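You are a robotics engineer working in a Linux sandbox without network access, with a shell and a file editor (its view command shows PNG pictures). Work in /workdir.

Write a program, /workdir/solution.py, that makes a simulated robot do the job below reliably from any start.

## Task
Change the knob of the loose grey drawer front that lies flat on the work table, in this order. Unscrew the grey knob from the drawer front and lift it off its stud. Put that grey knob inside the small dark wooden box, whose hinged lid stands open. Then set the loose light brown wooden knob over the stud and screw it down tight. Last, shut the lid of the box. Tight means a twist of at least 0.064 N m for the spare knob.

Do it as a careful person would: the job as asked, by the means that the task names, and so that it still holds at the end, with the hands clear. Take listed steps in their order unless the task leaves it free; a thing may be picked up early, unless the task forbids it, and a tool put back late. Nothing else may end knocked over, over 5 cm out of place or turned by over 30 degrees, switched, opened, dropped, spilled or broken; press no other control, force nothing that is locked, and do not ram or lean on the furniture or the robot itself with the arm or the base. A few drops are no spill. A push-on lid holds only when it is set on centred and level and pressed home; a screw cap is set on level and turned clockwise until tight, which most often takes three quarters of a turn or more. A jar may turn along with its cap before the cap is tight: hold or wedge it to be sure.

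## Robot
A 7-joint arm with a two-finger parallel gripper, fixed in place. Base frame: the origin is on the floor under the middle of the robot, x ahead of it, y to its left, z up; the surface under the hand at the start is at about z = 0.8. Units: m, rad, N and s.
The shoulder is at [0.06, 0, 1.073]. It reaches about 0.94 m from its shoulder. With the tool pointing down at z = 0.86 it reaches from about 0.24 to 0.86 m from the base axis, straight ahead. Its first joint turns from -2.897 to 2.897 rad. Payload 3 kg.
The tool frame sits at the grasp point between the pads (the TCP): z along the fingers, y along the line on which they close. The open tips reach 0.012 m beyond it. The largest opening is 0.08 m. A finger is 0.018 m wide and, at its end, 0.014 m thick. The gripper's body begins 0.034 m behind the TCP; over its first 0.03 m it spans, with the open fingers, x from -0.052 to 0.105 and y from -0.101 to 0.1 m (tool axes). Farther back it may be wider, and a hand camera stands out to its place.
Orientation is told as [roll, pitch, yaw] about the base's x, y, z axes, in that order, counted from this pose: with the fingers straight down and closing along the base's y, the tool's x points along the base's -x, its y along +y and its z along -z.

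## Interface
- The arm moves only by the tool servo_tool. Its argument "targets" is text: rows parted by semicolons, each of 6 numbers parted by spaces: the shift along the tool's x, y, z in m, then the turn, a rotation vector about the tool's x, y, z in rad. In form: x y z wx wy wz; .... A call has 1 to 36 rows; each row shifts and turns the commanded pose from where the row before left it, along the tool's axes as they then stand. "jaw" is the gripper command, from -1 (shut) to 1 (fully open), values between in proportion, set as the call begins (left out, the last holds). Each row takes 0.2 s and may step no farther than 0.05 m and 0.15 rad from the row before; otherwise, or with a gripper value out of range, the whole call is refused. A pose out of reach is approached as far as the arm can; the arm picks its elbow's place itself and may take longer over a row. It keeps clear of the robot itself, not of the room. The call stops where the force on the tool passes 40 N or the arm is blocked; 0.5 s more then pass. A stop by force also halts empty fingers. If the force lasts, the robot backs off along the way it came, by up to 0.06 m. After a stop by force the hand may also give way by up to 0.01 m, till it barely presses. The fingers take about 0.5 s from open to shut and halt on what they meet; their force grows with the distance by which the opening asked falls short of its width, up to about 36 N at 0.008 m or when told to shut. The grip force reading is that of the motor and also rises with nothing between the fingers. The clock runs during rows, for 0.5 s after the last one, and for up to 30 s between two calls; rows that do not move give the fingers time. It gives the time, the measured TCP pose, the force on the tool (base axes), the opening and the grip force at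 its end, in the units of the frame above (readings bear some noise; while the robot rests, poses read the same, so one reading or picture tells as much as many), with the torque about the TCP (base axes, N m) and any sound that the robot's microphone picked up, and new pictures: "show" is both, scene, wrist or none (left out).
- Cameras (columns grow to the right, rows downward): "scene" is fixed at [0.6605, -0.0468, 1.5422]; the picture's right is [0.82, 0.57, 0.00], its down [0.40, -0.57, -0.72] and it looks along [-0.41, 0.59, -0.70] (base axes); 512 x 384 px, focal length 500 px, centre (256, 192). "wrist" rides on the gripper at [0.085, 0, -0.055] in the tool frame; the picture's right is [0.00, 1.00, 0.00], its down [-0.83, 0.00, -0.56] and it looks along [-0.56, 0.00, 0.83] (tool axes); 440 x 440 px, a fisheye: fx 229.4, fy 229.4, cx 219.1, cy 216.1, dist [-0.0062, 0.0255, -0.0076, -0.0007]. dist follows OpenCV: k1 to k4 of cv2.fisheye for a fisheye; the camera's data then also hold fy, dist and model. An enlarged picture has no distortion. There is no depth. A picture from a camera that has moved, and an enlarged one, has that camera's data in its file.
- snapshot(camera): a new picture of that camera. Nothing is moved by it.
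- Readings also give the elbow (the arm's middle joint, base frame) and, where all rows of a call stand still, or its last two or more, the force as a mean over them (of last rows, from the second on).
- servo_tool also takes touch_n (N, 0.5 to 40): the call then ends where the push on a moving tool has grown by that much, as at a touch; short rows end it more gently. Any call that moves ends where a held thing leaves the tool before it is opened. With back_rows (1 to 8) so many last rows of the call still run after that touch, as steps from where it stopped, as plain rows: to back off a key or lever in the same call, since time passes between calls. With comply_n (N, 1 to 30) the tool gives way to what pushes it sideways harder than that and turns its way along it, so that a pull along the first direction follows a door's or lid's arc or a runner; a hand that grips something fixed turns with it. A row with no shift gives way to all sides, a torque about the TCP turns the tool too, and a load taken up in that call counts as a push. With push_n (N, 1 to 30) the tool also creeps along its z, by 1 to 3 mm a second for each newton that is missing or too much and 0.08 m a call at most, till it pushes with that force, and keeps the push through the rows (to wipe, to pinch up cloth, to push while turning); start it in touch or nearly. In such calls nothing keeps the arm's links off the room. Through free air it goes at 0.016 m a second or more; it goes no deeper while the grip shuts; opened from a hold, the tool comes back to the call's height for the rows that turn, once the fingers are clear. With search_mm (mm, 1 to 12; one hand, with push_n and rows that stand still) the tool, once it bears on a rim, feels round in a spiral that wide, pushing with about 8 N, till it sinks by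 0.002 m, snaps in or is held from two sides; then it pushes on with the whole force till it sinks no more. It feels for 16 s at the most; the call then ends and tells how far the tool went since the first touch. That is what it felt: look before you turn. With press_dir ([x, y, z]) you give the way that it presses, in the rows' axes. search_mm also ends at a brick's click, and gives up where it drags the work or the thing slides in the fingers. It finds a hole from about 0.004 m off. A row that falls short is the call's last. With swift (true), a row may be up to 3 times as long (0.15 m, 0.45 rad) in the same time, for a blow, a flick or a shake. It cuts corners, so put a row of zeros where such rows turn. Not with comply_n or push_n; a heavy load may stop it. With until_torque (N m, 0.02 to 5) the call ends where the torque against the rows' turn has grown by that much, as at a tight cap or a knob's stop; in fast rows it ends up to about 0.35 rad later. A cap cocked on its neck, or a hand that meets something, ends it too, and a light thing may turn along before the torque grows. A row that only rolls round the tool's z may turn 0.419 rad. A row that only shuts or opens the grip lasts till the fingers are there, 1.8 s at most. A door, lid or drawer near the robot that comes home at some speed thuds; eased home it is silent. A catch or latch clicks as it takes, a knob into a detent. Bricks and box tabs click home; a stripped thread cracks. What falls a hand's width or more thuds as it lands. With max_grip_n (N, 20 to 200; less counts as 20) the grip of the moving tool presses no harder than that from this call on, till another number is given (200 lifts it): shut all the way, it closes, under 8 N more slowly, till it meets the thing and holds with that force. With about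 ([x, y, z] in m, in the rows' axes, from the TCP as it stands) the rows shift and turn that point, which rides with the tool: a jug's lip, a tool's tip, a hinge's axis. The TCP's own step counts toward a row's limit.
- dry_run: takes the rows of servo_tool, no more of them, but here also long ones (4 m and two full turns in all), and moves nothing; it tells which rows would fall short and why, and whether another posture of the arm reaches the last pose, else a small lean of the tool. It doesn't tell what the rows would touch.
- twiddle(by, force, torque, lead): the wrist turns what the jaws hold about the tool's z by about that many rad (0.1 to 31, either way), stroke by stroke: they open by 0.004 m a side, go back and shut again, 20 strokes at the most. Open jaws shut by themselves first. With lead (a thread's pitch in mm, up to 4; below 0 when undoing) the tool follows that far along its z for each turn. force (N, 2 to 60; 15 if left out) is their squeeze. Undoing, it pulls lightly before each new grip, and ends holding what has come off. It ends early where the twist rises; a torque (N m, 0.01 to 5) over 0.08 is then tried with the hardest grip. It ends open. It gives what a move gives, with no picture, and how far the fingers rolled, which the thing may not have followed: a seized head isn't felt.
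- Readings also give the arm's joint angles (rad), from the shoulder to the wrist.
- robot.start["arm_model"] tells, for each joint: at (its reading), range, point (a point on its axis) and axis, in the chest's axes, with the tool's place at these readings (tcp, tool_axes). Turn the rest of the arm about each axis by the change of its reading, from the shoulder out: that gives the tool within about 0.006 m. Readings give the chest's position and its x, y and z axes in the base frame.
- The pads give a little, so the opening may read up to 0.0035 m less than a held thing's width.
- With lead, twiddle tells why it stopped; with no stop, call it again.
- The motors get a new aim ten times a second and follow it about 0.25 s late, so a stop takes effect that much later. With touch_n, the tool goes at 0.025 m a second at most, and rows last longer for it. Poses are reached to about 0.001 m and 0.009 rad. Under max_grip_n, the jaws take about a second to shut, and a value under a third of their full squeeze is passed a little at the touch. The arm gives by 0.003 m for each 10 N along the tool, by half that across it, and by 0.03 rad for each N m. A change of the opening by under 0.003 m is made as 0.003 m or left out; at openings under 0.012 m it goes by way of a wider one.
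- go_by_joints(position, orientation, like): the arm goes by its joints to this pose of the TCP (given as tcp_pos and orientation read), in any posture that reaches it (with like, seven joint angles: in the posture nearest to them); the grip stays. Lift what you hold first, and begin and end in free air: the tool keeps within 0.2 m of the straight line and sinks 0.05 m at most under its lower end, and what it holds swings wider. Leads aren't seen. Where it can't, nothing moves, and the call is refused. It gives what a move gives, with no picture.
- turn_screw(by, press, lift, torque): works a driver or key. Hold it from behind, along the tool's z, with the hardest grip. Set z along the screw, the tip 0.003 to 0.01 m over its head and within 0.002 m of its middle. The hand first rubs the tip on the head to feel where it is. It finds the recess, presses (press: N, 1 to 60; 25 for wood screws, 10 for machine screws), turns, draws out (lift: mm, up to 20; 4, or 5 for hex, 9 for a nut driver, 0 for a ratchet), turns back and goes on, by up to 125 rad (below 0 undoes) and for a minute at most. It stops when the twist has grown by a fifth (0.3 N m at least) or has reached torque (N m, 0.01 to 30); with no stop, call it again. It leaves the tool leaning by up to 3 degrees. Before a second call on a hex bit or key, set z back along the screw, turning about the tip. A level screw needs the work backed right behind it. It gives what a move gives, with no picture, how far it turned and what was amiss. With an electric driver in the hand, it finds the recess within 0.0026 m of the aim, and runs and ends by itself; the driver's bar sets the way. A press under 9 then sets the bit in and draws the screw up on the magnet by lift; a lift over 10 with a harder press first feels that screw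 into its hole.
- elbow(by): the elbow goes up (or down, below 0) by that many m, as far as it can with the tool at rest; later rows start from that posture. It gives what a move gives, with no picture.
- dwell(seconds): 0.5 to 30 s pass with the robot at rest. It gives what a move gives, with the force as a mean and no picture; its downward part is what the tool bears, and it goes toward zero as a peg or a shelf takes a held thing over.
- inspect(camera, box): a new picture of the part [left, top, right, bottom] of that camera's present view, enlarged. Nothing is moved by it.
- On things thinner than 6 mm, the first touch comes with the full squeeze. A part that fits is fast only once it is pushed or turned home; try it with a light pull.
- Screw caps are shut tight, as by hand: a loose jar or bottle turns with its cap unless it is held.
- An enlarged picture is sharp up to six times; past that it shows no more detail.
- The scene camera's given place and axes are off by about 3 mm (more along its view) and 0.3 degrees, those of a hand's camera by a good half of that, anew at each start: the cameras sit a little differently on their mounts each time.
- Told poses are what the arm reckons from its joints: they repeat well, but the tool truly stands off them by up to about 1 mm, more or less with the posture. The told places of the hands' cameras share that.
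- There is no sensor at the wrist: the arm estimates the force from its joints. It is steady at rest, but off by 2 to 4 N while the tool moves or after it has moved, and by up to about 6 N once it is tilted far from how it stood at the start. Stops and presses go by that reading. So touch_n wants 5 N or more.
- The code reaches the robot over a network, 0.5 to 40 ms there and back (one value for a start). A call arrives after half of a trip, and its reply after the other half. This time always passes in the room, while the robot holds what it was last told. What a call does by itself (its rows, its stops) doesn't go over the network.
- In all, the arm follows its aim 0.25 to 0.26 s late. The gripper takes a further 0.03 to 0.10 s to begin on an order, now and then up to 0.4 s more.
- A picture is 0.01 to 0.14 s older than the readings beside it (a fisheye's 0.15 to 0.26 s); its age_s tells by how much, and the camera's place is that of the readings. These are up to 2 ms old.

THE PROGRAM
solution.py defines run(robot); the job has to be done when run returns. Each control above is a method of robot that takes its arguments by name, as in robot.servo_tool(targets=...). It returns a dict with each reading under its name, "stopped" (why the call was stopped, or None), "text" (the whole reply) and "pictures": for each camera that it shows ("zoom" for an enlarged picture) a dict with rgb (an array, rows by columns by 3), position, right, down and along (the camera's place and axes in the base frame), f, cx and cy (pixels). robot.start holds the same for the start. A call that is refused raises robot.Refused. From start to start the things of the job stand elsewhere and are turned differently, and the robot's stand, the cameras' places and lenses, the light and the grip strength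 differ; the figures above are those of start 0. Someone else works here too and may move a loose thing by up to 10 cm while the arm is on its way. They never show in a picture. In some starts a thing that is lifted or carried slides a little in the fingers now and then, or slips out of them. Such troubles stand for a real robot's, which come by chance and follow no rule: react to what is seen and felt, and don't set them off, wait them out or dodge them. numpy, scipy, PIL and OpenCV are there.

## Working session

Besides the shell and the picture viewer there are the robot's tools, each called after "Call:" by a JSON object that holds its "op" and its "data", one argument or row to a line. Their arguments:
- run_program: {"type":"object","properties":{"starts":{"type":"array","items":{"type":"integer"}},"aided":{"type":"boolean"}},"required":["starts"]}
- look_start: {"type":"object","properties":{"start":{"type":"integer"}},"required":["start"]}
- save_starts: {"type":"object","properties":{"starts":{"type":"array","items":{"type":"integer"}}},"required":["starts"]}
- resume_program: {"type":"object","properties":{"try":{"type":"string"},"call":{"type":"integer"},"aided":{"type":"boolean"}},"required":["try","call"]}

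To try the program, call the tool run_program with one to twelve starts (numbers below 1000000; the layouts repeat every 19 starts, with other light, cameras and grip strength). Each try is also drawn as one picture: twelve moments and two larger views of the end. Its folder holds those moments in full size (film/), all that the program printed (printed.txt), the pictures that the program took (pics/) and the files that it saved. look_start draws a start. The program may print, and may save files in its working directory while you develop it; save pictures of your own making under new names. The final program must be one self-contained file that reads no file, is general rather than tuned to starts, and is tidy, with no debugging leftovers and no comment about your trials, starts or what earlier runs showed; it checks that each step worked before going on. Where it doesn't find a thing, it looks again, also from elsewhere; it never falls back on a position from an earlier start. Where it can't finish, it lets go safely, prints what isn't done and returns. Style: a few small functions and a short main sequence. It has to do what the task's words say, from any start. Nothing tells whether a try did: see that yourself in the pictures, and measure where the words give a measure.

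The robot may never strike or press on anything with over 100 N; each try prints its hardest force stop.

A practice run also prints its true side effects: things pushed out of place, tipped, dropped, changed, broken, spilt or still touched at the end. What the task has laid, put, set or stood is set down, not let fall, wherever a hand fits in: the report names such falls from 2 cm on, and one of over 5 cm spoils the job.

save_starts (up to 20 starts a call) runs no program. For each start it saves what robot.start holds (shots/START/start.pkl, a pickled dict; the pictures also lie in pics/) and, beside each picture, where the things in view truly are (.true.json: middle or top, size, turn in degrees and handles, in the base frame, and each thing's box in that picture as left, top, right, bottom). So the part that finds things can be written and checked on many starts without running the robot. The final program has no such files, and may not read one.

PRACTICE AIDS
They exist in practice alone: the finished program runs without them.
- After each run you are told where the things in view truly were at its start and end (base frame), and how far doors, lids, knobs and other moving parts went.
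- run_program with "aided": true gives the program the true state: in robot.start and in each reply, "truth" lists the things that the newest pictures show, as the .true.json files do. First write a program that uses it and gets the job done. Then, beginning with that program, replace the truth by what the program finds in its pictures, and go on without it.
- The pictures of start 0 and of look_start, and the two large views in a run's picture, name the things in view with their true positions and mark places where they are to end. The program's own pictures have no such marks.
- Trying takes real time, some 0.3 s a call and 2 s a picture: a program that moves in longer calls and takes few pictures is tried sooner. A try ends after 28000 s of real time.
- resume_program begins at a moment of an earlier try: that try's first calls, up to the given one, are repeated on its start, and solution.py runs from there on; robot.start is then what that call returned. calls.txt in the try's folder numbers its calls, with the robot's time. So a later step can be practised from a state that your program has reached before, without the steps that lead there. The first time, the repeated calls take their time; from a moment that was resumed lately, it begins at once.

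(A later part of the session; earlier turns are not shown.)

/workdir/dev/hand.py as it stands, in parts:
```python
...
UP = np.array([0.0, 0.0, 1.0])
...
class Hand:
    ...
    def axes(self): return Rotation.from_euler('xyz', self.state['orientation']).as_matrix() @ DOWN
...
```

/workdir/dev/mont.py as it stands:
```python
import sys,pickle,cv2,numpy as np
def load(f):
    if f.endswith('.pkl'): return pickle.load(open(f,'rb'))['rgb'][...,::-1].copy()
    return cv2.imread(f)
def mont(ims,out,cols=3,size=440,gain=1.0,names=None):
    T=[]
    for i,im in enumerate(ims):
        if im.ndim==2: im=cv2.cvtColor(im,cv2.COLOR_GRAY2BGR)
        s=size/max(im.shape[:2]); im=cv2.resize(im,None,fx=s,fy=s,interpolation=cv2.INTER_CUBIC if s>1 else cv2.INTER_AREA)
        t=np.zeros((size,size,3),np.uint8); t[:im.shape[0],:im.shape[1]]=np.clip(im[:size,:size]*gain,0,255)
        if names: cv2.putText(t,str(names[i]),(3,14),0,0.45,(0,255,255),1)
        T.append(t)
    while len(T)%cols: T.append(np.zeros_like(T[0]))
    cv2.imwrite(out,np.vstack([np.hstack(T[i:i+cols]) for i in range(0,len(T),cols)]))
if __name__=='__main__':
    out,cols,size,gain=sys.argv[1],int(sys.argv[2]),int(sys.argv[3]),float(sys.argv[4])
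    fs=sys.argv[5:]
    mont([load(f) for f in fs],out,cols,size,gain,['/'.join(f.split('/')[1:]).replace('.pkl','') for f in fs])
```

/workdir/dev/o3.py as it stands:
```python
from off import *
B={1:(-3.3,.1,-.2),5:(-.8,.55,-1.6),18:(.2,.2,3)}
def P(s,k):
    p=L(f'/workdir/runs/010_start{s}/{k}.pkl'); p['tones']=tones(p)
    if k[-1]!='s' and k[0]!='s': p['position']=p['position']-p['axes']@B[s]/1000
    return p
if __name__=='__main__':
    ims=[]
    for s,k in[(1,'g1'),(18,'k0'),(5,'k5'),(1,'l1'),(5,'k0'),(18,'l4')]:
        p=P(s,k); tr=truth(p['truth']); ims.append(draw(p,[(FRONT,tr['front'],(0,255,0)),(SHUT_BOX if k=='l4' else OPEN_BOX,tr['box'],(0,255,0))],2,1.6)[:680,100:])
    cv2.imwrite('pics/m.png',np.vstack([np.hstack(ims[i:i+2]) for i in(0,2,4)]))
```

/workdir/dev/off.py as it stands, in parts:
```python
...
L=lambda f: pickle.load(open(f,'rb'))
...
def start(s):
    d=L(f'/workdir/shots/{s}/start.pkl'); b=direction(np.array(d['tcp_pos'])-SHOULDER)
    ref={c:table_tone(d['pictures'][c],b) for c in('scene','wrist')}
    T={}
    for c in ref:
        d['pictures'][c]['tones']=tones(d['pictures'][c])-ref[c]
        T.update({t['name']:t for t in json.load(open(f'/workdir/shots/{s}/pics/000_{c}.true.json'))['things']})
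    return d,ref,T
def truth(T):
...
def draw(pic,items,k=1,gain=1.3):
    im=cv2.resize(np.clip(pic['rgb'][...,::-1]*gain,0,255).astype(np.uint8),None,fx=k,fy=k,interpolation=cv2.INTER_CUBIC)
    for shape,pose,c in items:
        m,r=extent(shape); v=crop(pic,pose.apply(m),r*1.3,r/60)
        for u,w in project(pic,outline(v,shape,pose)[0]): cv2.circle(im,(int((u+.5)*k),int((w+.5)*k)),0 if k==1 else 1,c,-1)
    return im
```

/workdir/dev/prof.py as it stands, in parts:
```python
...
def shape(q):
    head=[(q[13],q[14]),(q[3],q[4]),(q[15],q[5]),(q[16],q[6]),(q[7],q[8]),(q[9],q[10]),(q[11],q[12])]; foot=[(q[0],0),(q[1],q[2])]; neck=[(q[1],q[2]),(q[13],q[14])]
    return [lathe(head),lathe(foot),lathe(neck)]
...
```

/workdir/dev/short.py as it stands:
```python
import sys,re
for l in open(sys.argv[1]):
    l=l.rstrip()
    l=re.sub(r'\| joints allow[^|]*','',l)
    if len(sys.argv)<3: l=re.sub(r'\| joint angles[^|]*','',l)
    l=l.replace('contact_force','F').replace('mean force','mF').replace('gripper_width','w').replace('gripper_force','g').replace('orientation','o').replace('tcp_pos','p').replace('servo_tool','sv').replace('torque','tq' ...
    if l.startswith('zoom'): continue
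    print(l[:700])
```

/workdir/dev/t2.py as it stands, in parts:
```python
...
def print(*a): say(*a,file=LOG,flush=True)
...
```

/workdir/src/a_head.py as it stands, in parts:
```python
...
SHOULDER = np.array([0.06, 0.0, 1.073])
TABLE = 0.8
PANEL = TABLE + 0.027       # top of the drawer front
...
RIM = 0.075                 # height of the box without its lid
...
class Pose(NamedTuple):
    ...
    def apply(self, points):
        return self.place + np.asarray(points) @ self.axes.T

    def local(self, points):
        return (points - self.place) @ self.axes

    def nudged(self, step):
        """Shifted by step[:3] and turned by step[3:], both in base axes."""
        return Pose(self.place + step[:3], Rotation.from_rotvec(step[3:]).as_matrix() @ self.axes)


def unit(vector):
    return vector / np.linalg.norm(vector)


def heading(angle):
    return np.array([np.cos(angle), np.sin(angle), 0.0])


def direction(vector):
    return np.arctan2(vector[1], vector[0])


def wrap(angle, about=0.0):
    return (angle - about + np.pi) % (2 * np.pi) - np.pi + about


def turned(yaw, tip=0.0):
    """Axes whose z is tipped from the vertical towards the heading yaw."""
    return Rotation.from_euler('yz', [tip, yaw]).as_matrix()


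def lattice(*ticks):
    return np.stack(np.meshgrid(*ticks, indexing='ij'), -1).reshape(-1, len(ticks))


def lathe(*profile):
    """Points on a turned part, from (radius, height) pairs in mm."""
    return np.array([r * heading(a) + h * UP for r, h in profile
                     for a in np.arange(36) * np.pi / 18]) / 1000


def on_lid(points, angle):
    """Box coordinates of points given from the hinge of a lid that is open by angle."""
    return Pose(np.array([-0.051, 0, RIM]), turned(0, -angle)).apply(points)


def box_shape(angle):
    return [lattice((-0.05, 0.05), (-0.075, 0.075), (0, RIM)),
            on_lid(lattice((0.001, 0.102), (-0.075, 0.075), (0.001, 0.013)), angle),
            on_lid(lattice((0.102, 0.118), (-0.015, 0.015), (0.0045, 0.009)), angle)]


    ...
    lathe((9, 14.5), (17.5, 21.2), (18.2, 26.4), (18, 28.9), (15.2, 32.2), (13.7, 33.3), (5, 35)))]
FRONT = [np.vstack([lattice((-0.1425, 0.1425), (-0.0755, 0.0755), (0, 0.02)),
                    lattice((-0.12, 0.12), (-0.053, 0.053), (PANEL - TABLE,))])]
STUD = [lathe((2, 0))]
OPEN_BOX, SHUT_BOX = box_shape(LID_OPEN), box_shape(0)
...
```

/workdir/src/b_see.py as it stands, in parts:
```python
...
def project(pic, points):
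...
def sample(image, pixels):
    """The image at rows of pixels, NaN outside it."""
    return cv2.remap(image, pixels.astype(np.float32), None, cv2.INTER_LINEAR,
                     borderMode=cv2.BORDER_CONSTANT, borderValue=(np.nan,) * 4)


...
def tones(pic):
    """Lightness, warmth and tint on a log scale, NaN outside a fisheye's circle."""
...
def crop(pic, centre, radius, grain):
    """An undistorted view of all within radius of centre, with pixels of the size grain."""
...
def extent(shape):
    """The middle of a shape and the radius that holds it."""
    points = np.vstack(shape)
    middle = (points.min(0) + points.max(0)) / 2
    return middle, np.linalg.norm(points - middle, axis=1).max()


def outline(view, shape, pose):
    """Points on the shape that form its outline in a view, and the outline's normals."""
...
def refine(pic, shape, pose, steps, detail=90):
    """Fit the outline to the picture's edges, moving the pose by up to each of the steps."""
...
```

```bash
cd /workdir && cat > dev/o5.py <<'E'
from o3 import *
ims=[]
for s in (1,5,18):
  for k in('l1','b2'):
    p=P(s,k); tr=truth(p['truth']); q=L(f'/workdir/runs/010_start{s}/{k}.pkl'); q['tones']=p['tones']; print(s,k,p['age_s'],p['truth']['keepsake box'],p['truth']['keepsake box lid']['now'],p['axes'].T@(q['position']-p['tcp'])*1000)
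    im=draw(p,[(OPEN_BOX,tr['box'],(0,255,0))],2,1.6)
    m,r=extent(OPEN_BOX); v=crop(q,tr['box'].apply(m),r*1.3,r/60)
    for u,w in project(q,outline(v,OPEN_BOX,tr['box'])[0]): cv2.circle(im,(int((u+.5)*2),int((w+.5)*2)),1,(0,0,255),-1)
    ims.append(im[40:520,170:690] if k=='l1' else im[200:680,170:690])
cv2.imwrite('pics/m.png',np.vstack([np.hstack(ims[i::2]) for i in(0,1)]))
E
python3 dev/o5.py
```

```text
1 l1 0.194 {'name': 'keepsake box', 'centre': [0.539, 0.495, 0.837], 'size': [0.15, 0.1, 0.075], 'yaw': 125.0, 'tilt': 0, 'foot_top_z': [0.8, 0.875]} 100.0 [ 86.22   0.1  -56.  ]
1 b2 0.163 {'name': 'keepsake box', 'centre': [0.539, 0.495, 0.837], 'size': [0.15, 0.1, 0.075], 'yaw': 125.0, 'tilt': 0, 'foot_top_z': [0.8, 0.875]} 100.0 [ 86.02  -0.18 -55.76]
5 l1 0.174 {'name': 'keepsake box', 'centre': [0.505, 0.493, 0.837], 'size': [0.15, 0.1, 0.075], 'yaw': 173.0, 'tilt': 0, 'foot_top_z': [0.8, 0.875]} 100.0 [ 86.39   0.02 -56.2 ]
5 b2 0.172 {'name': 'keepsake box', 'centre': [0.505, 0.493, 0.837], 'size': [0.15, 0.1, 0.075], 'yaw': 173.0, 'tilt': 0, 'foot_top_z': [0.8, 0.875]} 100.0 [ 86.42   0.22 -55.97]
18 l1 0.202 {'name': 'keepsake box', 'centre': [0.539, 0.502, 0.837], 'size': [0.15, 0.1, 0.075], 'yaw': 117.0, 'tilt': 0, 'foot_top_z': [0.8, 0.875]} 100.0 [ 83.77   0.4  -56.05]
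18 b2 0.201 {'name': 'keepsake box', 'centre': [0.539, 0.502, 0.837], 'size': [0.15, 0.1, 0.075], 'yaw': 117.0, 'tilt': 0, 'foot_top_z': [0.8, 0.875]} 100.0 [ 83.9    0.69 -56.2 ]
```

View /workdir/pics/m.png

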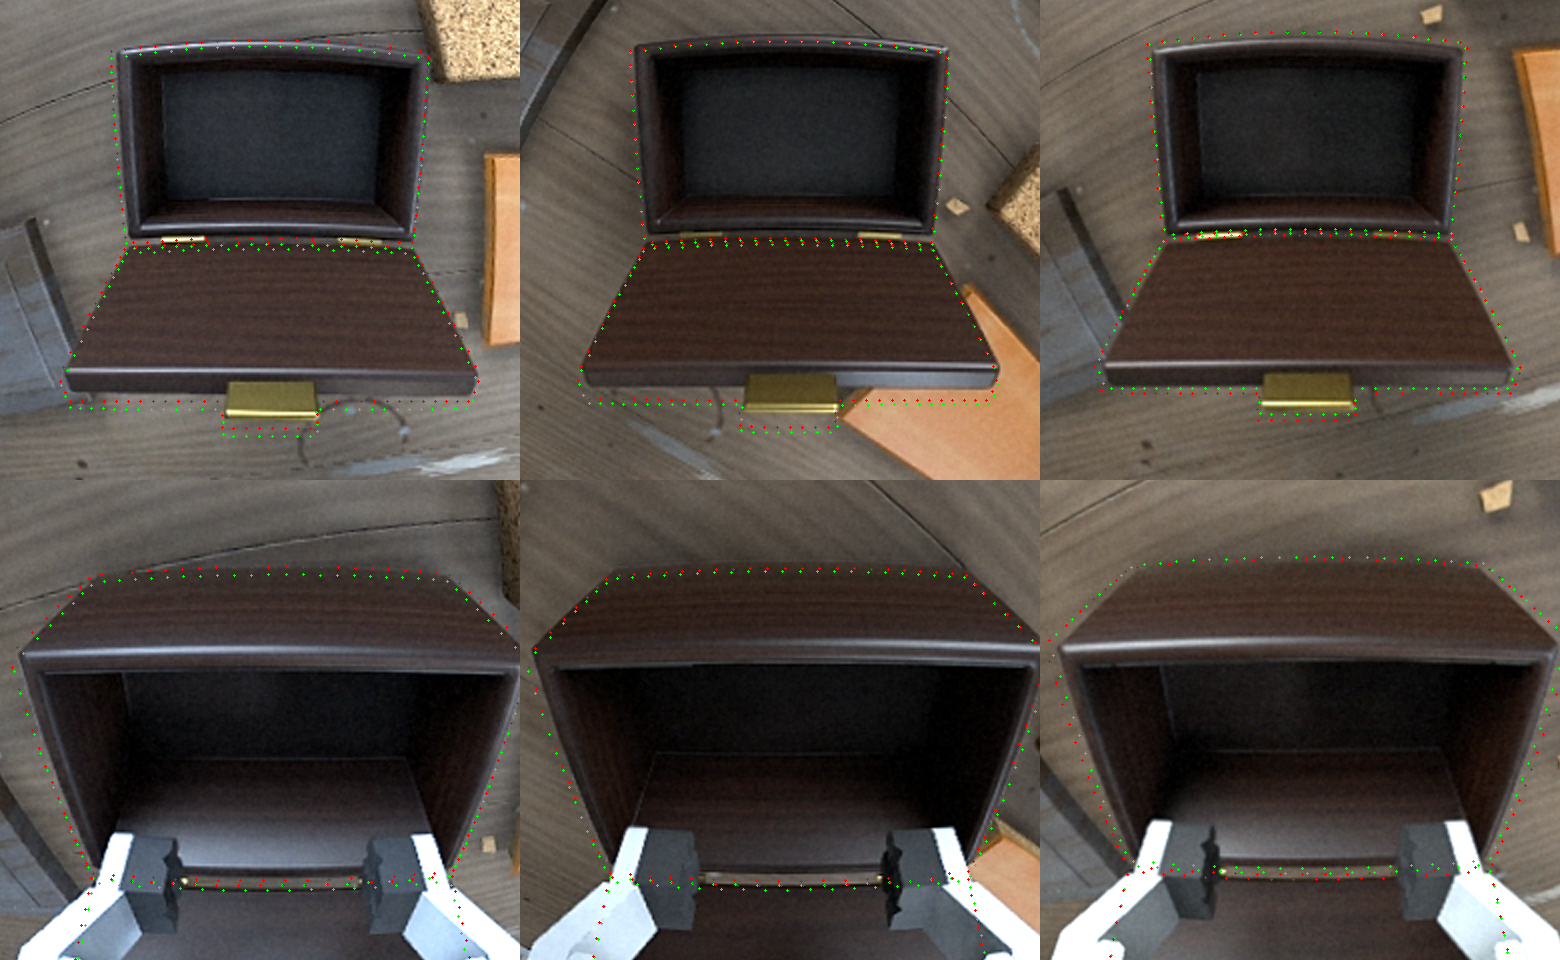

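```bash
cd /workdir && cat > dev/o6.py <<'E'
from o3 import *
from scipy.optimize import least_squares
def front(q): return [np.vstack([lattice((-q[0],q[0]),(-q[1],q[1]),(0,q[2])),lattice((-.12,.12),(-.053,.053),(.027,))])]
def box(q): return [lattice((-q[0],q[0]),(-q[1],q[1]),(0,q[2])),on_lid(lattice((.001,q[3]),(-q[1],q[1]),(q[4],q[5])),LID_OPEN),on_lid(lattice((q[3],q[6]),(-.015,.015),(q[7],q[8])),LID_OPEN)]
Q0=np.array([.1425,.0755,.017,.0495,.0745,.074,.101,0.001,.0115,.116,.004,.008]); Q=Q0.copy()
def shp(kind,Q): return front(Q[:3]) if kind=='front' else box(Q[3:]) if kind=='box' else KNOB
D=[]
for si,s in enumerate(B):
    for kind,ks in[('front','g1 g2 k0 k5 w0'),('box','l1 b1 k0 w0 b2'),('spare','k0 k1z k2z k4z k5z l1'),('old','g1z g2z')]:
        for k in ks.split():
            p=L(f'/workdir/runs/010_start{s}/{k}.pkl'); p['tones']=tones(p); t=truth(p['truth'])[kind]; S=shp(kind,Q); m,r=extent(S)
            f=refine(p,S,t,np.diag([.006,.006,.006,0,0,.02])[[0,1,2,5]]); v=crop(p,f.apply(m),r*1.3,r/90)
            P_,N=outline(v,S,f); px=project(v,P_); d=np.arange(-3,3.1,.25); I=sample(v['tones'],px[:,None]+d[:,None]*N[:,None]); e=np.linalg.norm(np.nan_to_num(I[:,6:]-I[:,:-6])*[1,2,2],axis=2); j=e.argmax(1); ok=(e.max(1)>.08)&(j>0)&(j<e.shape[1]-1)
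            D.append(dict(si=si,name=f'{s}/{k}/{kind}',kind=kind,t=t,v=v,E=(px+d[3:-3][j,None]*N)[ok],R=p['axes'],sc=(p['f'] if k[-1]!='z' else 400)/v['f'],f=f))
def parts(x):
    out=[]
    for i,d in enumerate(D):
        c=x[12+6*d['si']:18+6*d['si']]; Rm=Rotation.from_rotvec(d['R']@c[3:]).as_matrix(); v=dict(d['v'],position=d['v']['position']+d['R']@c[:3],**{k:Rm@d['v'][k] for k in('right','down','along')}); W=[]
        t=d['t']
        if d['kind'] in('front','box'): o=x[30+6*d['si']+3*(d['kind']=='box'):][:3]; t=t.nudged(np.r_[o[:2],0,0,0,o[2]])
        for part in shp(d['kind'],x[:12]):
            px=project(v,t.apply(part)); o=cv2.convexHull(px.astype(np.float32),returnPoints=False)[:,0]; o=np.r_[o,o[0]]
            side=np.diff(px[o],axis=0); n=side[:,::-1]*[1,-1]/np.linalg.norm(side,axis=1)[:,None]; W.append((d['E']@n.T-(n*px[o[1:]]).sum(1)).max(1))
        out.append(np.min(W,0)*d['sc'])
    return out
def res(x): return np.concatenate(parts(x)+[(x[:12]-Q0)*500]+[x[30:]*np.tile([1000,1000,70],6)]*10)
x=np.r_[Q,np.zeros(36)]
for fs in(2,.5): x=least_squares(res,x,loss='soft_l1',f_scale=fs,x_scale=1e-3,max_nfev=12).x
print(x[:12]*1000); print(x[12:30].reshape(3,6)*np.r_[[1000]*3,[57.3]*3]); print(x[30:].reshape(3,6)*1000)
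print(' '.join(f"{d['name']}:{np.median(abs(r)):.2f}" for d,r in zip(D,parts(x))))
E
time python3 dev/o6.py
```

```text
[141.84  75.04  18.04  49.09  74.14  70.53  98.72   1.13  12.08 114.63   7.34   8.02]
[[ 3.09 -1.54  0.55 -0.01 -0.13 -0.94]
 [ 0.58 -1.21  1.7  -0.06  0.   -0.49]
 [-0.16 -0.33 -2.62 -0.09 -0.1   0.07]]
[[-0.47 -0.82 10.96  2.11  1.72 11.64]
 [ 0.01 -0.17  6.96  0.66  3.6   8.32]
 [-1.   -0.57 -1.55 -2.27 -0.44  4.08]]
1/g1/front:0.30 1/g2/front:0.55 1/k0/front:0.24 1/k5/front:0.57 1/w0/front:0.42 1/l1/box:0.64 1/b1/box:1.04 1/k0/box:0.73 1/w0/box:0.35 1/b2/box:1.11 1/k0/spare:0.34 1/k1z/spare:0.76 1/k2z/spare:0.63 1/k4z/spare:0.34 1/k5z/spare:0.35 1/l1/spare:0.36 1/g1z/old:0.67 1/g2z/old:0.41 5/g1/front:0.44 5/g2/front:0.55 5/k0/front:0.40 5/k5/front:0.54 5/w0/front:0.38 5/l1/box:0.44 5/b1/box:0.43 5/k0/box:1.41 5/w0/box:0.99 5/b2/box:1.03 5/k0/spare:0.37 5/k1z/spare:0.52 5/k2z/spare:0.79 5/k4z/spare:0.98 5/k5z/spare:0.39 5/l1/spare:nan 5/g1z/old:1.02 5/g2z/old:1.49 18/g1/front:0.28 18/g2/front:0.54 18/k0/front:0.46 18/k5/front:0.62 18/w0/front:0.31 18/l1/box:0.63 18/b1/box:0.60 18/k0/box:1.00 18/w0/box:0.66 18/b2/box:1.13 18/k0/spare:0.37 18/k1z/spare:0.34 18/k2z/spare:1.01 18/k4z/spare:0.59 18/k5z/spare:1.69 18/l1/spare:0.66 18/g1z/old:0.52 18/g2z/old:1.38
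numpy/_core/fromnumeric.py:3860: RuntimeWarning: Mean of empty slice.
  return _methods._mean(a, axis=axis, dtype=dtype,
numpy/_core/_methods.py:144: RuntimeWarning: invalid value encountered in scalar divide
  ret = ret.dtype.type(ret / rcount)

real	0m9.671s
user	0m13.203s
sys	0m0.136s
```

```bash
cd /workdir && cat > dev/o7.py <<'E'
from o3 import *
FR=[np.vstack([lattice((-.142,.142),(-.075,.075),(0,.018))])]
ims=[]
for s in (5,18):
    for k in('b1','l1'):
        p=P(s,k); tr=truth(p['truth']); ims.append(draw(p,[(OPEN_BOX,tr['box'],(0,255,0)),(FR,tr['front'],(0,255,255)),(KNOB,tr['spare'],(0,255,255)),(KNOB,tr['old'],(0,255,255))],2,1.6)[60:700,:780])
    os=__import__('os'); os.system(f"python3 dev/short.py runs/010_start{s}/printed.txt | grep -B1 -E 'pic (b1|b2|l1)$' | cut -c1-150; grep MOVED runs/010_start{s}/printed.txt")
cv2.imwrite('pics/m.png',np.vstack([np.hstack(ims[i:i+2]) for i in(0,2)]))
E
python3 dev/o7.py
```

```text
sv {'jaw': 0.1} t: 14.8 | p: [0.5062 0.5089 1.0503] | o: [0.0 -0.001 -1.689] | F: [1.2 -1.3 -1.1] | mF: [0.51 -0.83 -0.88] | tq: [0.26 0.15 -0.18] | w
   pic b1
sv {} t: 16.9 | p: [0.5073 0.5085 0.925] | o: [0.0 -0.002 -1.698] | F: [0.9 -1.4 0.4] | tq: [0.33 0.04 -0.03] | w: 0.0439 | g: 0.1 | elbow: [0.248 0.1
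   pic b2
--
sv {'jaw': 0.3} t: 57.4 | p: [0.4961 0.4176 1.0481] | o: [0.002 0.0 -1.689] | F: [0.4 -0.1 -1.3] | mF: [0.61 -0.12 -0.89] | tq: [0.08 0.07 -0.18] | w:
   pic l1
   MOVED spare knob [0.439, 0.693, 0.817] 45.0 -> [0.438, 0.693, 0.883] 44.0 0 None
   MOVED spare knob [0.439, 0.693, 0.883] 44.0 -> [0.251, 0.654, 0.894] 45.0 0 None
   MOVED spare knob [0.251, 0.654, 0.894] 45.0 -> [0.438, 0.693, 0.883] 45.0 0 None
   MOVED spare knob [0.438, 0.693, 0.883] 45.0 -> [0.438, 0.693, 0.817] 44.0 0 None
   MOVED keepsake box lid [0.497, 0.428, 0.925] None -> [0.503, 0.494, 0.89] None None 9.2
   MOVED keepsake box lid [0.503, 0.494, 0.89] None -> [0.504, 0.494, 0.882] None None 0.2
sv {'jaw': 0.1} t: 13.1 | p: [0.5517 0.5077 1.0498] | o: [-0.002 0.0 -2.674] | F: [-0.8 -1.0 0.5] | mF: [-0.89 -0.97 0.69] | tq: [0.17 -0.12 -0.07] | 
   pic b1
sv {} t: 15.2 | p: [0.5521 0.5089 0.925] | o: [-0.001 0.0 -2.676] | F: [-0.3 -0.6 -0.9] | tq: [0.23 -0.13 -0.02] | w: 0.0439 | g: 0.0 | elbow: [0.257 
   pic b2
--
sv {'jaw': 0.3} t: 51.9 | p: [0.4712 0.4671 1.0469] | o: [0.0 -0.003 -2.671] | F: [1.1 -0.6 0.4] | mF: [0.87 -0.74 0.31] | tq: [0.09 0.22 -0.05] | w: 
   pic l1
   MOVED spare knob [0.474, 0.728, 0.817] 45.0 -> [0.474, 0.728, 0.881] 45.0 0 None
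   MOVED spare knob [0.474, 0.728, 0.881] 45.0 -> [0.286, 0.69, 0.893] 45.0 0 None
   MOVED spare knob [0.286, 0.689, 0.893] 45.0 -> [0.474, 0.727, 0.882] 44.0 1 None
   MOVED spare knob [0.474, 0.727, 0.882] 44.0 -> [0.475, 0.728, 0.817] 45.0 0 None
   MOVED keepsake box lid [0.48, 0.472, 0.925] None -> [0.54, 0.502, 0.89] None None 9.7
   MOVED keepsake box lid [0.54, 0.502, 0.89] None -> [0.541, 0.503, 0.882] None None 0.1
```

View /workdir/pics/m.png

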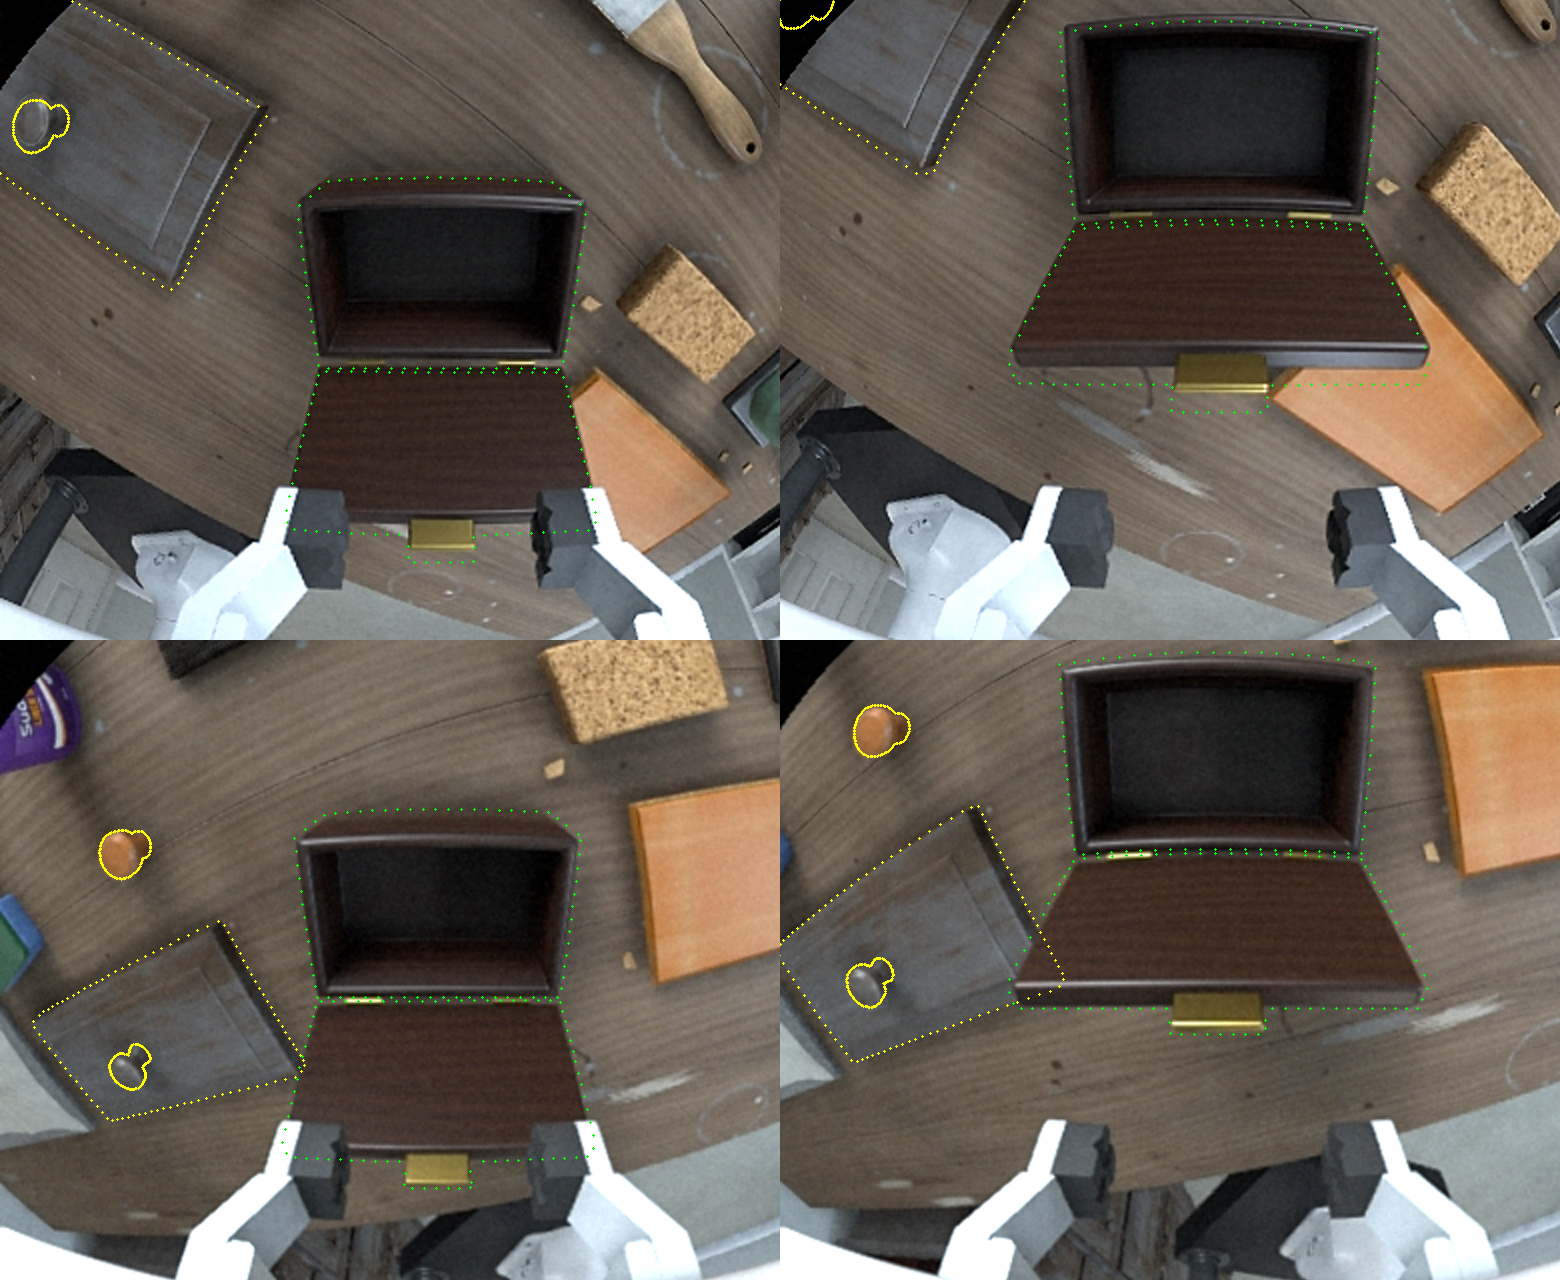

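```bash
cd /workdir && sed -i "s/position=d\['v'\]\['position'\]+d\['R'\]@c\[:3\]/position=d['v']['position']+d['R']@c[:3]+np.r_[x[48+2*d['si']:][:2],0]/; s/x\[30:\]\*np.tile/x[30:48]*np.tile/; s/np.zeros(36)/np.zeros(42)/; s/print(x\[30:\].reshape(3,6)\*1000)/print(x[30:48].reshape(3,6)*1000,x[48:]*1000)/" dev/o6.py && python3 -W ignore dev/o6.py
```

```text
[141.9   75.12  18.    48.96  74.11  70.76  99.52   1.31  11.68 114.79   7.08   8.38]
[[ 2.03 -2.13  0.36 -0.09 -0.04 -0.69]
 [-2.61  0.12  1.28  0.    0.19 -0.07]
 [ 1.67  0.38 -2.76 -0.01 -0.2  -0.31]]
[[-0.72 -0.67  6.51  0.15  1.27  7.08]
 [-0.1  -0.64  0.07  0.1  -1.7   3.61]
 [-0.43 -0.66  4.8   1.23  0.58 10.84]] [-1.21 -0.54 -0.85 -3.04  1.85  1.07]
1/g1/front:0.41 1/g2/front:0.54 1/k0/front:0.26 1/k5/front:0.50 1/w0/front:0.33 1/l1/box:0.63 1/b1/box:1.04 1/k0/box:0.87 1/w0/box:0.29 1/b2/box:1.15 1/k0/spare:0.22 1/k1z/spare:0.50 1/k2z/spare:0.60 1/k4z/spare:0.26 1/k5z/spare:0.34 1/l1/spare:0.41 1/g1z/old:0.79 1/g2z/old:0.27 5/g1/front:0.27 5/g2/front:0.40 5/k0/front:0.25 5/k5/front:0.39 5/w0/front:0.35 5/l1/box:0.40 5/b1/box:0.50 5/k0/box:0.68 5/w0/box:0.50 5/b2/box:0.80 5/k0/spare:0.27 5/k1z/spare:0.19 5/k2z/spare:0.60 5/k4z/spare:0.78 5/k5z/spare:0.35 5/l1/spare:nan 5/g1z/old:0.27 5/g2z/old:0.34 18/g1/front:0.39 18/g2/front:0.52 18/k0/front:0.65 18/k5/front:0.76 18/w0/front:0.30 18/l1/box:0.62 18/b1/box:0.57 18/k0/box:0.39 18/w0/box:0.31 18/b2/box:1.07 18/k0/spare:0.31 18/k1z/spare:0.53 18/k2z/spare:1.02 18/k4z/spare:0.53 18/k5z/spare:1.44 18/l1/spare:0.25 18/g1z/old:0.31 18/g2z/old:0.76
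```

```bash
cd /workdir && python3 - <<'E'
s=open('src/a_head.py').read()
s=s.replace("lattice((-0.05, 0.05), (-0.075, 0.075), (0, RIM))","lattice((-0.049, 0.049), (-0.074, 0.074), (0, RIM - 0.003))")
s=s.replace("lattice((0.001, 0.102), (-0.075, 0.075), (0.001, 0.013))","lattice((0, 0.1), (-0.074, 0.074), (0.001, 0.012))")
s=s.replace("lattice((0.102, 0.118), (-0.015, 0.015), (0.0045, 0.009))","lattice((0.1, 0.115), (-0.015, 0.015), (0.005, 0.008))")
s=s.replace("""FRONT = [np.vstack([lattice((-0.1425, 0.1425), (-0.0755, 0.0755), (0, 0.02)),
                    lattice((-0.12, 0.12), (-0.053, 0.053), (PANEL - TABLE,))])]""","FRONT = [lattice((-0.142, 0.142), (-0.075, 0.075), (0, 0.018))]")
open('src/a_head.py','w').write(s)
E
cat > dev/o8.py <<'E'
from off import *
p=L('runs/010_start1/l4s.pkl')
for k,t in p['truth'].items(): print({a:b for a,b in t.items() if a not in('box',)})
for s in range(19):
    d,ref,T=start(s); tr=truth(T); f=tr['front']; S=f.place+Rotation.from_euler('z',T['spare drawer front']['yaw']-135,degrees=True).apply([.188,.039,.026]); S=tr['spare'].place if 'spare' in tr else S
    b=tr['box']; az=direction(S-SHOULDER); F=Pose(S,turned(az))
    pts=np.vstack([b.apply(x) for x in OPEN_BOX]); i=np.linalg.norm((pts-S)[:,:2],axis=1).argmin()
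    tg=T.get('linen spray bottle trigger')
    print(s,'r',round(np.linalg.norm((S-SHOULDER)[:2]),3),'box corner',F.local(pts[i]),'trigger',F.local(np.array(tg['centre'])) if tg else None,'knob-box',round(np.linalg.norm((pts-f.place)[:,:2],axis=1).min(),3),'box yaw-mid',round(wrap(direction(-b.axes[:,0])-direction(b.place-SHOULDER)-.87),2))
E
python3 dev/o8.py
```

```text
{'name': 'spare drawer front', 'centre': [0.251, 0.654, 0.82], 'size': [0.285, 0.151, 0.039], 'yaw': 135.0, 'tilt': 0, 'foot_top_z': [0.8, 0.839]}
{'name': 'wooden knob', 'centre': [0.251, 0.654, 0.845], 'size': [0.036, 0.035, 0.035], 'yaw': 135.0, 'tilt': 0, 'foot_top_z': [0.827, 0.862], 'handles': [[0.251, 0.654, 0.853]]}
{'name': 'keepsake box', 'centre': [0.539, 0.495, 0.837], 'size': [0.15, 0.1, 0.075], 'yaw': 125.0, 'tilt': 0, 'foot_top_z': [0.8, 0.875]}
{'name': 'keepsake box lid', 'centre': [0.539, 0.495, 0.882], 'handles': [[0.587, 0.529, 0.881]], 'moves': 'turns', 'axis': [0.57, -0.82, 0.0], 'pivot': [0.497, 0.466, 0.875], 'now': -0.0, 'shut_open': [0.0, 100.0]}
{'name': 'linen spray bottle trigger', 'centre': [0.495, 0.777, 0.98], 'handles': [[0.49, 0.773, 0.975]], 'moves': 'turns', 'axis': [0.71, -0.71, 0.0], 'pivot': [0.497, 0.78, 1.003], 'now': -0.0, 'shut_open': [0.0, 20.0]}
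{'name': 'spare knob', 'centre': [0.438, 0.692, 0.817], 'size': [0.036, 0.035, 0.035], 'yaw': 45.0, 'tilt': 0, 'foot_top_z': [0.8, 0.835], 'handles': [[0.438, 0.692, 0.826]]}
{'name': 'cleaning sponge', 'centre': [0.29, 0.841, 0.816], 'corners': [[0.271, 0.892, 0.817], [0.236, 0.843, 0.803], [0.309, 0.791, 0.803], [0.344, 0.84, 0.803]], 'top_z': 0.832}
{'name': 'linen spray bottle', 'centre': [0.516, 0.799, 0.912], 'size': [0.099, 0.052, 0.225], 'yaw': 45.0, 'tilt': 0, 'foot_top_z': [0.8, 1.025]}
{'name': 'desk fan speed dial', 'centre': [0.385, 0.944, 0.847], 'handles': [[0.385, 0.944, 0.846]], 'moves': 'turns', 'axis': [0.0, 0.0, -1.0], 'pivot': [0.385, 0.944, 0.836], 'now': 0.0, 'shut_open': [0.0, 120.0]}
{'name': 'desk fan vanes', 'centre': [0.405, 0.964, 1.065], 'moves': 'turns', 'axis': [0.71, 0.71, 0.0], 'pivot': [0.424, 0.983, 1.065], 'now': 0.0, 'shut_open': [0.0, 180.0]}
{'name': 'desk fan', 'centre': [0.435, 0.993, 0.999], 'size': [0.268, 0.22, 0.399], 'yaw': -45.0, 'tilt': 0, 'foot_top_z': [0.8, 1.199], 'handles': [[0.431, 0.99, 0.937]]}
{'name': 'linen dresser mat', 'centre': [0.039, 0.975, 0.813], 'corners': [[-0.176, 0.982, 0.813], [0.044, 0.739, 0.815], [0.257, 0.946, 0.813], [0.037, 1.188, 0.815]], 'top_z': 0.816, 'own_corners': [[0.044, 0.739, 0.815], [0.257, 0.946, 0.813], [0.037, 1.188, 0.815], [-0.176, 0.982, 0.813]], 'lies_open': 1.0}
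{'name': 'pressing mat', 'centre': [0.039, 0.972, 0.806], 'size': [0.33, 0.36, 0.012], 'yaw': 45.0, 'tilt': 0, 'foot_top_z': [0.8, 0.812]}
{'name': 'surface cleaner bottle', 'centre': [0.615, 0.87, 0.935], 'size': [0.111, 0.058, 0.27], 'yaw': 45.0, 'tilt': 0, 'foot_top_z': [0.8, 1.07]}
{'name': 'paint brush', 'centre': [0.661, 0.633, 0.808], 'size': [0.22, 0.051, 0.017], 'yaw': 133.0, 'tilt': 0, 'foot_top_z': [0.8, 0.817], 'handles': [[0.705, 0.586, 0.808]]}
{'name': 'wood chip', 'centre': [0.518, 0.303, 0.802], 'size': [0.017, 0.01, 0.004], 'yaw': 62.0, 'tilt': 0, 'foot_top_z': [0.8, 0.804]}
{'name': 'sanding block', 'centre': [0.693, 0.424, 0.815], 'size': [0.11, 0.062, 0.03], 'yaw': 140.0, 'tilt': 0, 'foot_top_z': [0.8, 0.83]}
{'name': 'sander switch', 'centre': [0.8, 0.308, 0.879], 'handles': [[0.797, 0.305, 0.879]], 'moves': 'slides', 'axis': [0.71, -0.71, 0.0], 'now': 0.0, 'shut_open': [0.0, 0.014]}
{'name': 'rinsing jar', 'centre': [0.711, 0.76, 0.867], 'size': [0.098, 0.098, 0.135], 'yaw': 45.0, 'tilt': 0, 'foot_top_z': [0.8, 0.935]}
{'name': 'paint jar', 'centre': [0.806, 0.665, 0.851], 'size': [0.08, 0.08, 0.103], 'yaw': -45.0, 'tilt': 0, 'foot_top_z': [0.8, 0.903]}
{'name': 'pine offcut', 'centre': [0.661, 0.237, 0.809], 'size': [0.26, 0.14, 0.019], 'yaw': 135.0, 'tilt': 0, 'foot_top_z': [0.8, 0.819]}
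{'name': 'palm sander', 'centre': [0.847, 0.345, 0.865], 'size': [0.1, 0.159, 0.131], 'yaw': -45.0, 'tilt': 0, 'foot_top_z': [0.8, 0.931], 'handles': [[0.831, 0.329, 0.88]]}
{'name': 'lid', 'centre': [0.806, 0.665, 0.899], 'size': [0.068, 0.068, 0.015], 'yaw': -45.0, 'tilt': 0, 'foot_top_z': [0.891, 0.906]}
0 r 0.728 box corner [-0.08 -0.11  0.15] trigger [ 0.1  -0.    0.15] knob-box 0.25 box yaw-mid 0.95
1 r 0.79 box corner [-0.05 -0.14 -0.03] trigger None knob-box 0.231 box yaw-mid 2.08
2 r 0.742 box corner [-0.1  -0.02 -0.03] trigger None knob-box 0.174 box yaw-mid 2.79
3 r 0.79 box corner [-0.15 -0.08  0.15] trigger None knob-box 0.222 box yaw-mid -0.85
4 r 0.826 box corner [-0.21 -0.04 -0.03] trigger None knob-box 0.188 box yaw-mid -2.05
5 r 0.79 box corner [-0.13 -0.07 -0.03] trigger None knob-box 0.213 box yaw-mid 2.88
6 r 0.79 box corner [-0.05 -0.04  0.05] trigger None knob-box 0.187 box yaw-mid 1.59
7 r 0.713 box corner [-0.14 -0.15  0.15] trigger None knob-box 0.271 box yaw-mid -0.93
8 r 0.79 box corner [-0.21 -0.12 -0.03] trigger None knob-box 0.268 box yaw-mid -2.85
9 r 0.826 box corner [-0.13 -0.1   0.15] trigger None knob-box 0.18 box yaw-mid -1.42
10 r 0.777 box corner [-0.21 -0.03 -0.03] trigger None knob-box 0.188 box yaw-mid 1.98
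11 r 0.718 box corner [-0.02 -0.14 -0.03] trigger None knob-box 0.209 box yaw-mid -2.66
12 r 0.826 box corner [-0.22 -0.14 -0.03] trigger None knob-box 0.259 box yaw-mid 1.81
13 r 0.777 box corner [-0.08 -0.04  0.15] trigger [ 0.1  -0.    0.15] knob-box 0.189 box yaw-mid 1.07
14 r 0.778 box corner [-0.08 -0.05  0.15] trigger None knob-box 0.194 box yaw-mid -0.53
15 r 0.728 box corner [-0.03 -0.06 -0.03] trigger [ 0.1  -0.    0.15] knob-box 0.208 box yaw-mid -2.23
16 r 0.778 box corner [-0.16 -0.13 -0.03] trigger None knob-box 0.269 box yaw-mid -2.08
17 r 0.777 box corner [-0.16 -0.12 -0.03] trigger None knob-box 0.256 box yaw-mid 2.22
18 r 0.838 box corner [-0.08 -0.13 -0.03] trigger None knob-box 0.215 box yaw-mid 1.93
```

```bash
cd /workdir && cat > src/c_plan.py <<'E'
# Keeping clear

def block(low, high):
    """Points on the faces of a block."""
    points = lattice(*(np.linspace(a, b, int((b - a) / 0.022) + 2) for a, b in zip(low, high)))
    return points[((points == low) | (points == high)).any(1)]


# In tool axes: the gripper's body, the bracket behind it, the camera and the flange.
HAND = np.vstack([block((-0.03, -0.102, -0.105), (0.03, 0.102, -0.034)),
                  block((-0.052, -0.02, -0.1), (-0.03, 0.02, -0.034)),
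                  block((0.03, -0.018, -0.1), (0.105, 0.018, -0.04)),
                  lathe((46, -125), (46, -150), (46, -175), (46, -200))[::3]])
FINGERS = lattice((-0.009, 0.009), (-0.042, -0.028, 0, 0.028, 0.042), (-0.012, 0.012))
# About the wrist joint, in axes pointing out to the flange, sideways and along the tool.
WRIST = np.array([(x + 0.052 * np.cos(a), y, 0.052 * np.sin(a) + min(x, 0) / 2)
                  for x, y, a in lattice((-0.1, -0.05, 0, 0.04), np.linspace(-0.13, 0.05, 7),
                                         np.linspace(0.3, 2.8, 4))])


def attitude(yaw, tip=(0, 0)):
    """Tool axes: fingers down, camera opposite the heading yaw, then tipped by a rotation."""
    return Rotation.from_rotvec([*tip, 0]).as_matrix() @ turned(yaw, np.pi)


def yaw_and_tip(axes):
    tip = np.cross(axes[:, 2], UP) / np.sinc(np.arccos(min(-axes[2, 2], 1)) / np.pi)
    return direction(-Rotation.from_rotvec(-tip).apply(axes[:, 0])), tip[:2]


def easy_yaw(place):
    """The yaw that leaves the last joint in the middle of its range."""
    return direction(place - SHOULDER) + 0.87


def wrist(tool):
    along = tool.axes[:, 2]
    flange = tool.place - 0.207 * along
    side = unit(np.cross(along, flange - SHOULDER))
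    out = np.cross(side, along)
    return Pose(flange - 0.088 * out, np.array([out, side, along]).T)


def gaps(points, part):
    """Distances of points from the block that has the eight corners of part."""
    edges = part[[4, 2, 1]] - part[0]
    sizes = np.linalg.norm(edges, axis=1)
    beyond = np.abs((points - part.mean(0)) @ edges.T / sizes) - sizes / 2
    return np.linalg.norm(beyond.clip(0), axis=1) + beyond.max(1).clip(None, 0)


E
cat > dev/o9.py <<'E'
from off import *
exec(open('/workdir/src/c_plan.py').read())
print(len(HAND),len(WRIST))
ims=[]
for f in ['1/b3s','5/k3s','18/k3s','6/k3s','1/k3s','5/l4s']:
    p=L(f'runs/010_start{f}.pkl'); k=3; tool=Pose(p['tcp'],p['axes'])
    im=cv2.resize(p['rgb'][...,::-1],None,fx=k,fy=k,interpolation=cv2.INTER_CUBIC)
    for P,c in((tool.apply(HAND),(0,0,255)),(wrist(tool).apply(WRIST),(255,0,0)),(tool.apply(FINGERS),(0,255,0))):
        for u,v in project(p,P): cv2.circle(im,(int(u*k),int(v*k)),1,c,-1)
    u,v=(project(p,tool.apply([0,0,-.14]))*k).astype(int); im=cv2.copyMakeBorder(im,400,400,400,400,0); ims.append(im[v+80:v+720,u+80:u+720])
mont(ims,'pics/m.png',3,520)
for s in range(19):
    d,ref,T=start(s); tr=truth(T); f=tr['front']; Rr=Rotation.from_euler('z',T['spare drawer front']['yaw']-135,degrees=True); S=f.place+Rr.apply([.188,.039,.026])
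    Bo=Pose(f.place+Rr.apply([.265,.145,0]),turned(np.radians(T['spare drawer front']['yaw']-90)))
    parts=[tr['box'].apply(x) for x in OPEN_BOX]+[Bo.apply(lattice((-.03,.05),(-.026,.026),(0,.13))),Bo.apply(lattice((-.05,.04),(-.016,.016),(.15,.225)))]
    out=[]
    for lim in(0,.15,.3,.45):
        best=(-1,0,0)
        for yaw in np.arange(-2.9,2.9,.1)+easy_yaw(S):
            for lean in np.arange(-lim,lim+.01,.075):
                tool=Pose(S,attitude(yaw,lean*heading(yaw-np.pi/2)[:2])); w=wrist(tool)
                if np.linalg.norm(w.place-SHOULDER)>.712: continue
                P=np.vstack([tool.apply(HAND),w.apply(WRIST),tool.apply(FINGERS)]); P=np.vstack([P-h*tool.axes[:,2] for h in(0,.05,.1,.15)])
                g=min(gaps(P,q).min() for q in parts)
                if g>best[0]: best=(g,yaw-direction(S-SHOULDER),lean)
        out.append(f'{best[0]*1000:5.0f}mm yaw {best[1]:5.2f} lean {best[2]:5.2f}')
    print(f'{s:2d}',' | '.join(out))
E
time python3 dev/o9.py
```

```text
310 112
 0    29mm yaw  0.57 lean  0.00 |    41mm yaw  0.17 lean  0.15 |    44mm yaw -0.73 lean  0.30 |    49mm yaw -0.73 lean  0.45
 1    28mm yaw -0.13 lean  0.00 |    42mm yaw -0.43 lean  0.15 |    43mm yaw -0.83 lean  0.30 |    46mm yaw -0.83 lean  0.45
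 2    25mm yaw -0.23 lean  0.00 |    25mm yaw -0.23 lean  0.00 |    25mm yaw -0.23 lean  0.00 |    25mm yaw -0.23 lean  0.00
 3    28mm yaw -0.13 lean  0.00 |    41mm yaw -0.53 lean  0.15 |    48mm yaw -0.73 lean  0.30 |    52mm yaw -0.73 lean  0.45
 4 -1000mm yaw  0.00 lean  0.00 |    46mm yaw -0.03 lean  0.15 |    59mm yaw -0.13 lean  0.30 |    65mm yaw -0.33 lean  0.45
 5    28mm yaw -0.13 lean  0.00 |    46mm yaw -0.13 lean  0.15 |    53mm yaw -0.13 lean  0.23 |    53mm yaw -0.13 lean  0.23
 6    12mm yaw  3.67 lean  0.00 |    12mm yaw  3.67 lean  0.00 |    12mm yaw  3.67 lean  0.00 |    12mm yaw  3.67 lean  0.00
 7    28mm yaw  0.57 lean  0.00 |    46mm yaw -0.13 lean  0.15 |    60mm yaw -0.23 lean  0.30 |    67mm yaw -0.23 lean  0.45
 8    28mm yaw -0.13 lean  0.00 |    46mm yaw -0.13 lean  0.15 |    60mm yaw -0.23 lean  0.30 |    66mm yaw -0.33 lean  0.45
 9 -1000mm yaw  0.00 lean  0.00 |    46mm yaw -0.03 lean  0.15 |    53mm yaw -0.63 lean  0.30 |    57mm yaw -0.63 lean  0.45
10    29mm yaw  0.57 lean  0.00 |    46mm yaw -0.03 lean  0.15 |    50mm yaw -0.43 lean  0.23 |    50mm yaw -0.43 lean  0.23
11    28mm yaw -0.03 lean  0.00 |    40mm yaw  0.37 lean  0.15 |    40mm yaw  0.37 lean  0.15 |    40mm yaw  0.37 lean  0.15
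12 -1000mm yaw  0.00 lean  0.00 |    46mm yaw -0.03 lean  0.15 |    53mm yaw -0.63 lean  0.30 |    53mm yaw -0.63 lean  0.30
13    13mm yaw -0.23 lean  0.00 |    14mm yaw -0.03 lean -0.07 |    14mm yaw -0.03 lean -0.07 |    14mm yaw -0.03 lean -0.07
14    16mm yaw -0.23 lean  0.00 |    16mm yaw -0.23 lean  0.00 |    16mm yaw -0.23 lean  0.00 |    16mm yaw -0.23 lean  0.00
15    15mm yaw  0.17 lean  0.00 |    15mm yaw  0.17 lean  0.00 |    15mm yaw  0.17 lean  0.00 |    15mm yaw  0.17 lean  0.00
16    29mm yaw  0.57 lean  0.00 |    46mm yaw -0.03 lean  0.15 |    60mm yaw -0.23 lean  0.30 |    67mm yaw -0.23 lean  0.45
17    29mm yaw  0.57 lean  0.00 |    46mm yaw -0.03 lean  0.15 |    54mm yaw -0.63 lean  0.30 |    54mm yaw -0.63 lean  0.30
18 -1000mm yaw  0.00 lean  0.00 | -1000mm yaw  0.00 lean  0.00 |    33mm yaw -0.73 lean  0.30 |    43mm yaw -0.83 lean  0.45
real	0m17.170s
user	0m17.228s
sys	0m0.128s
```

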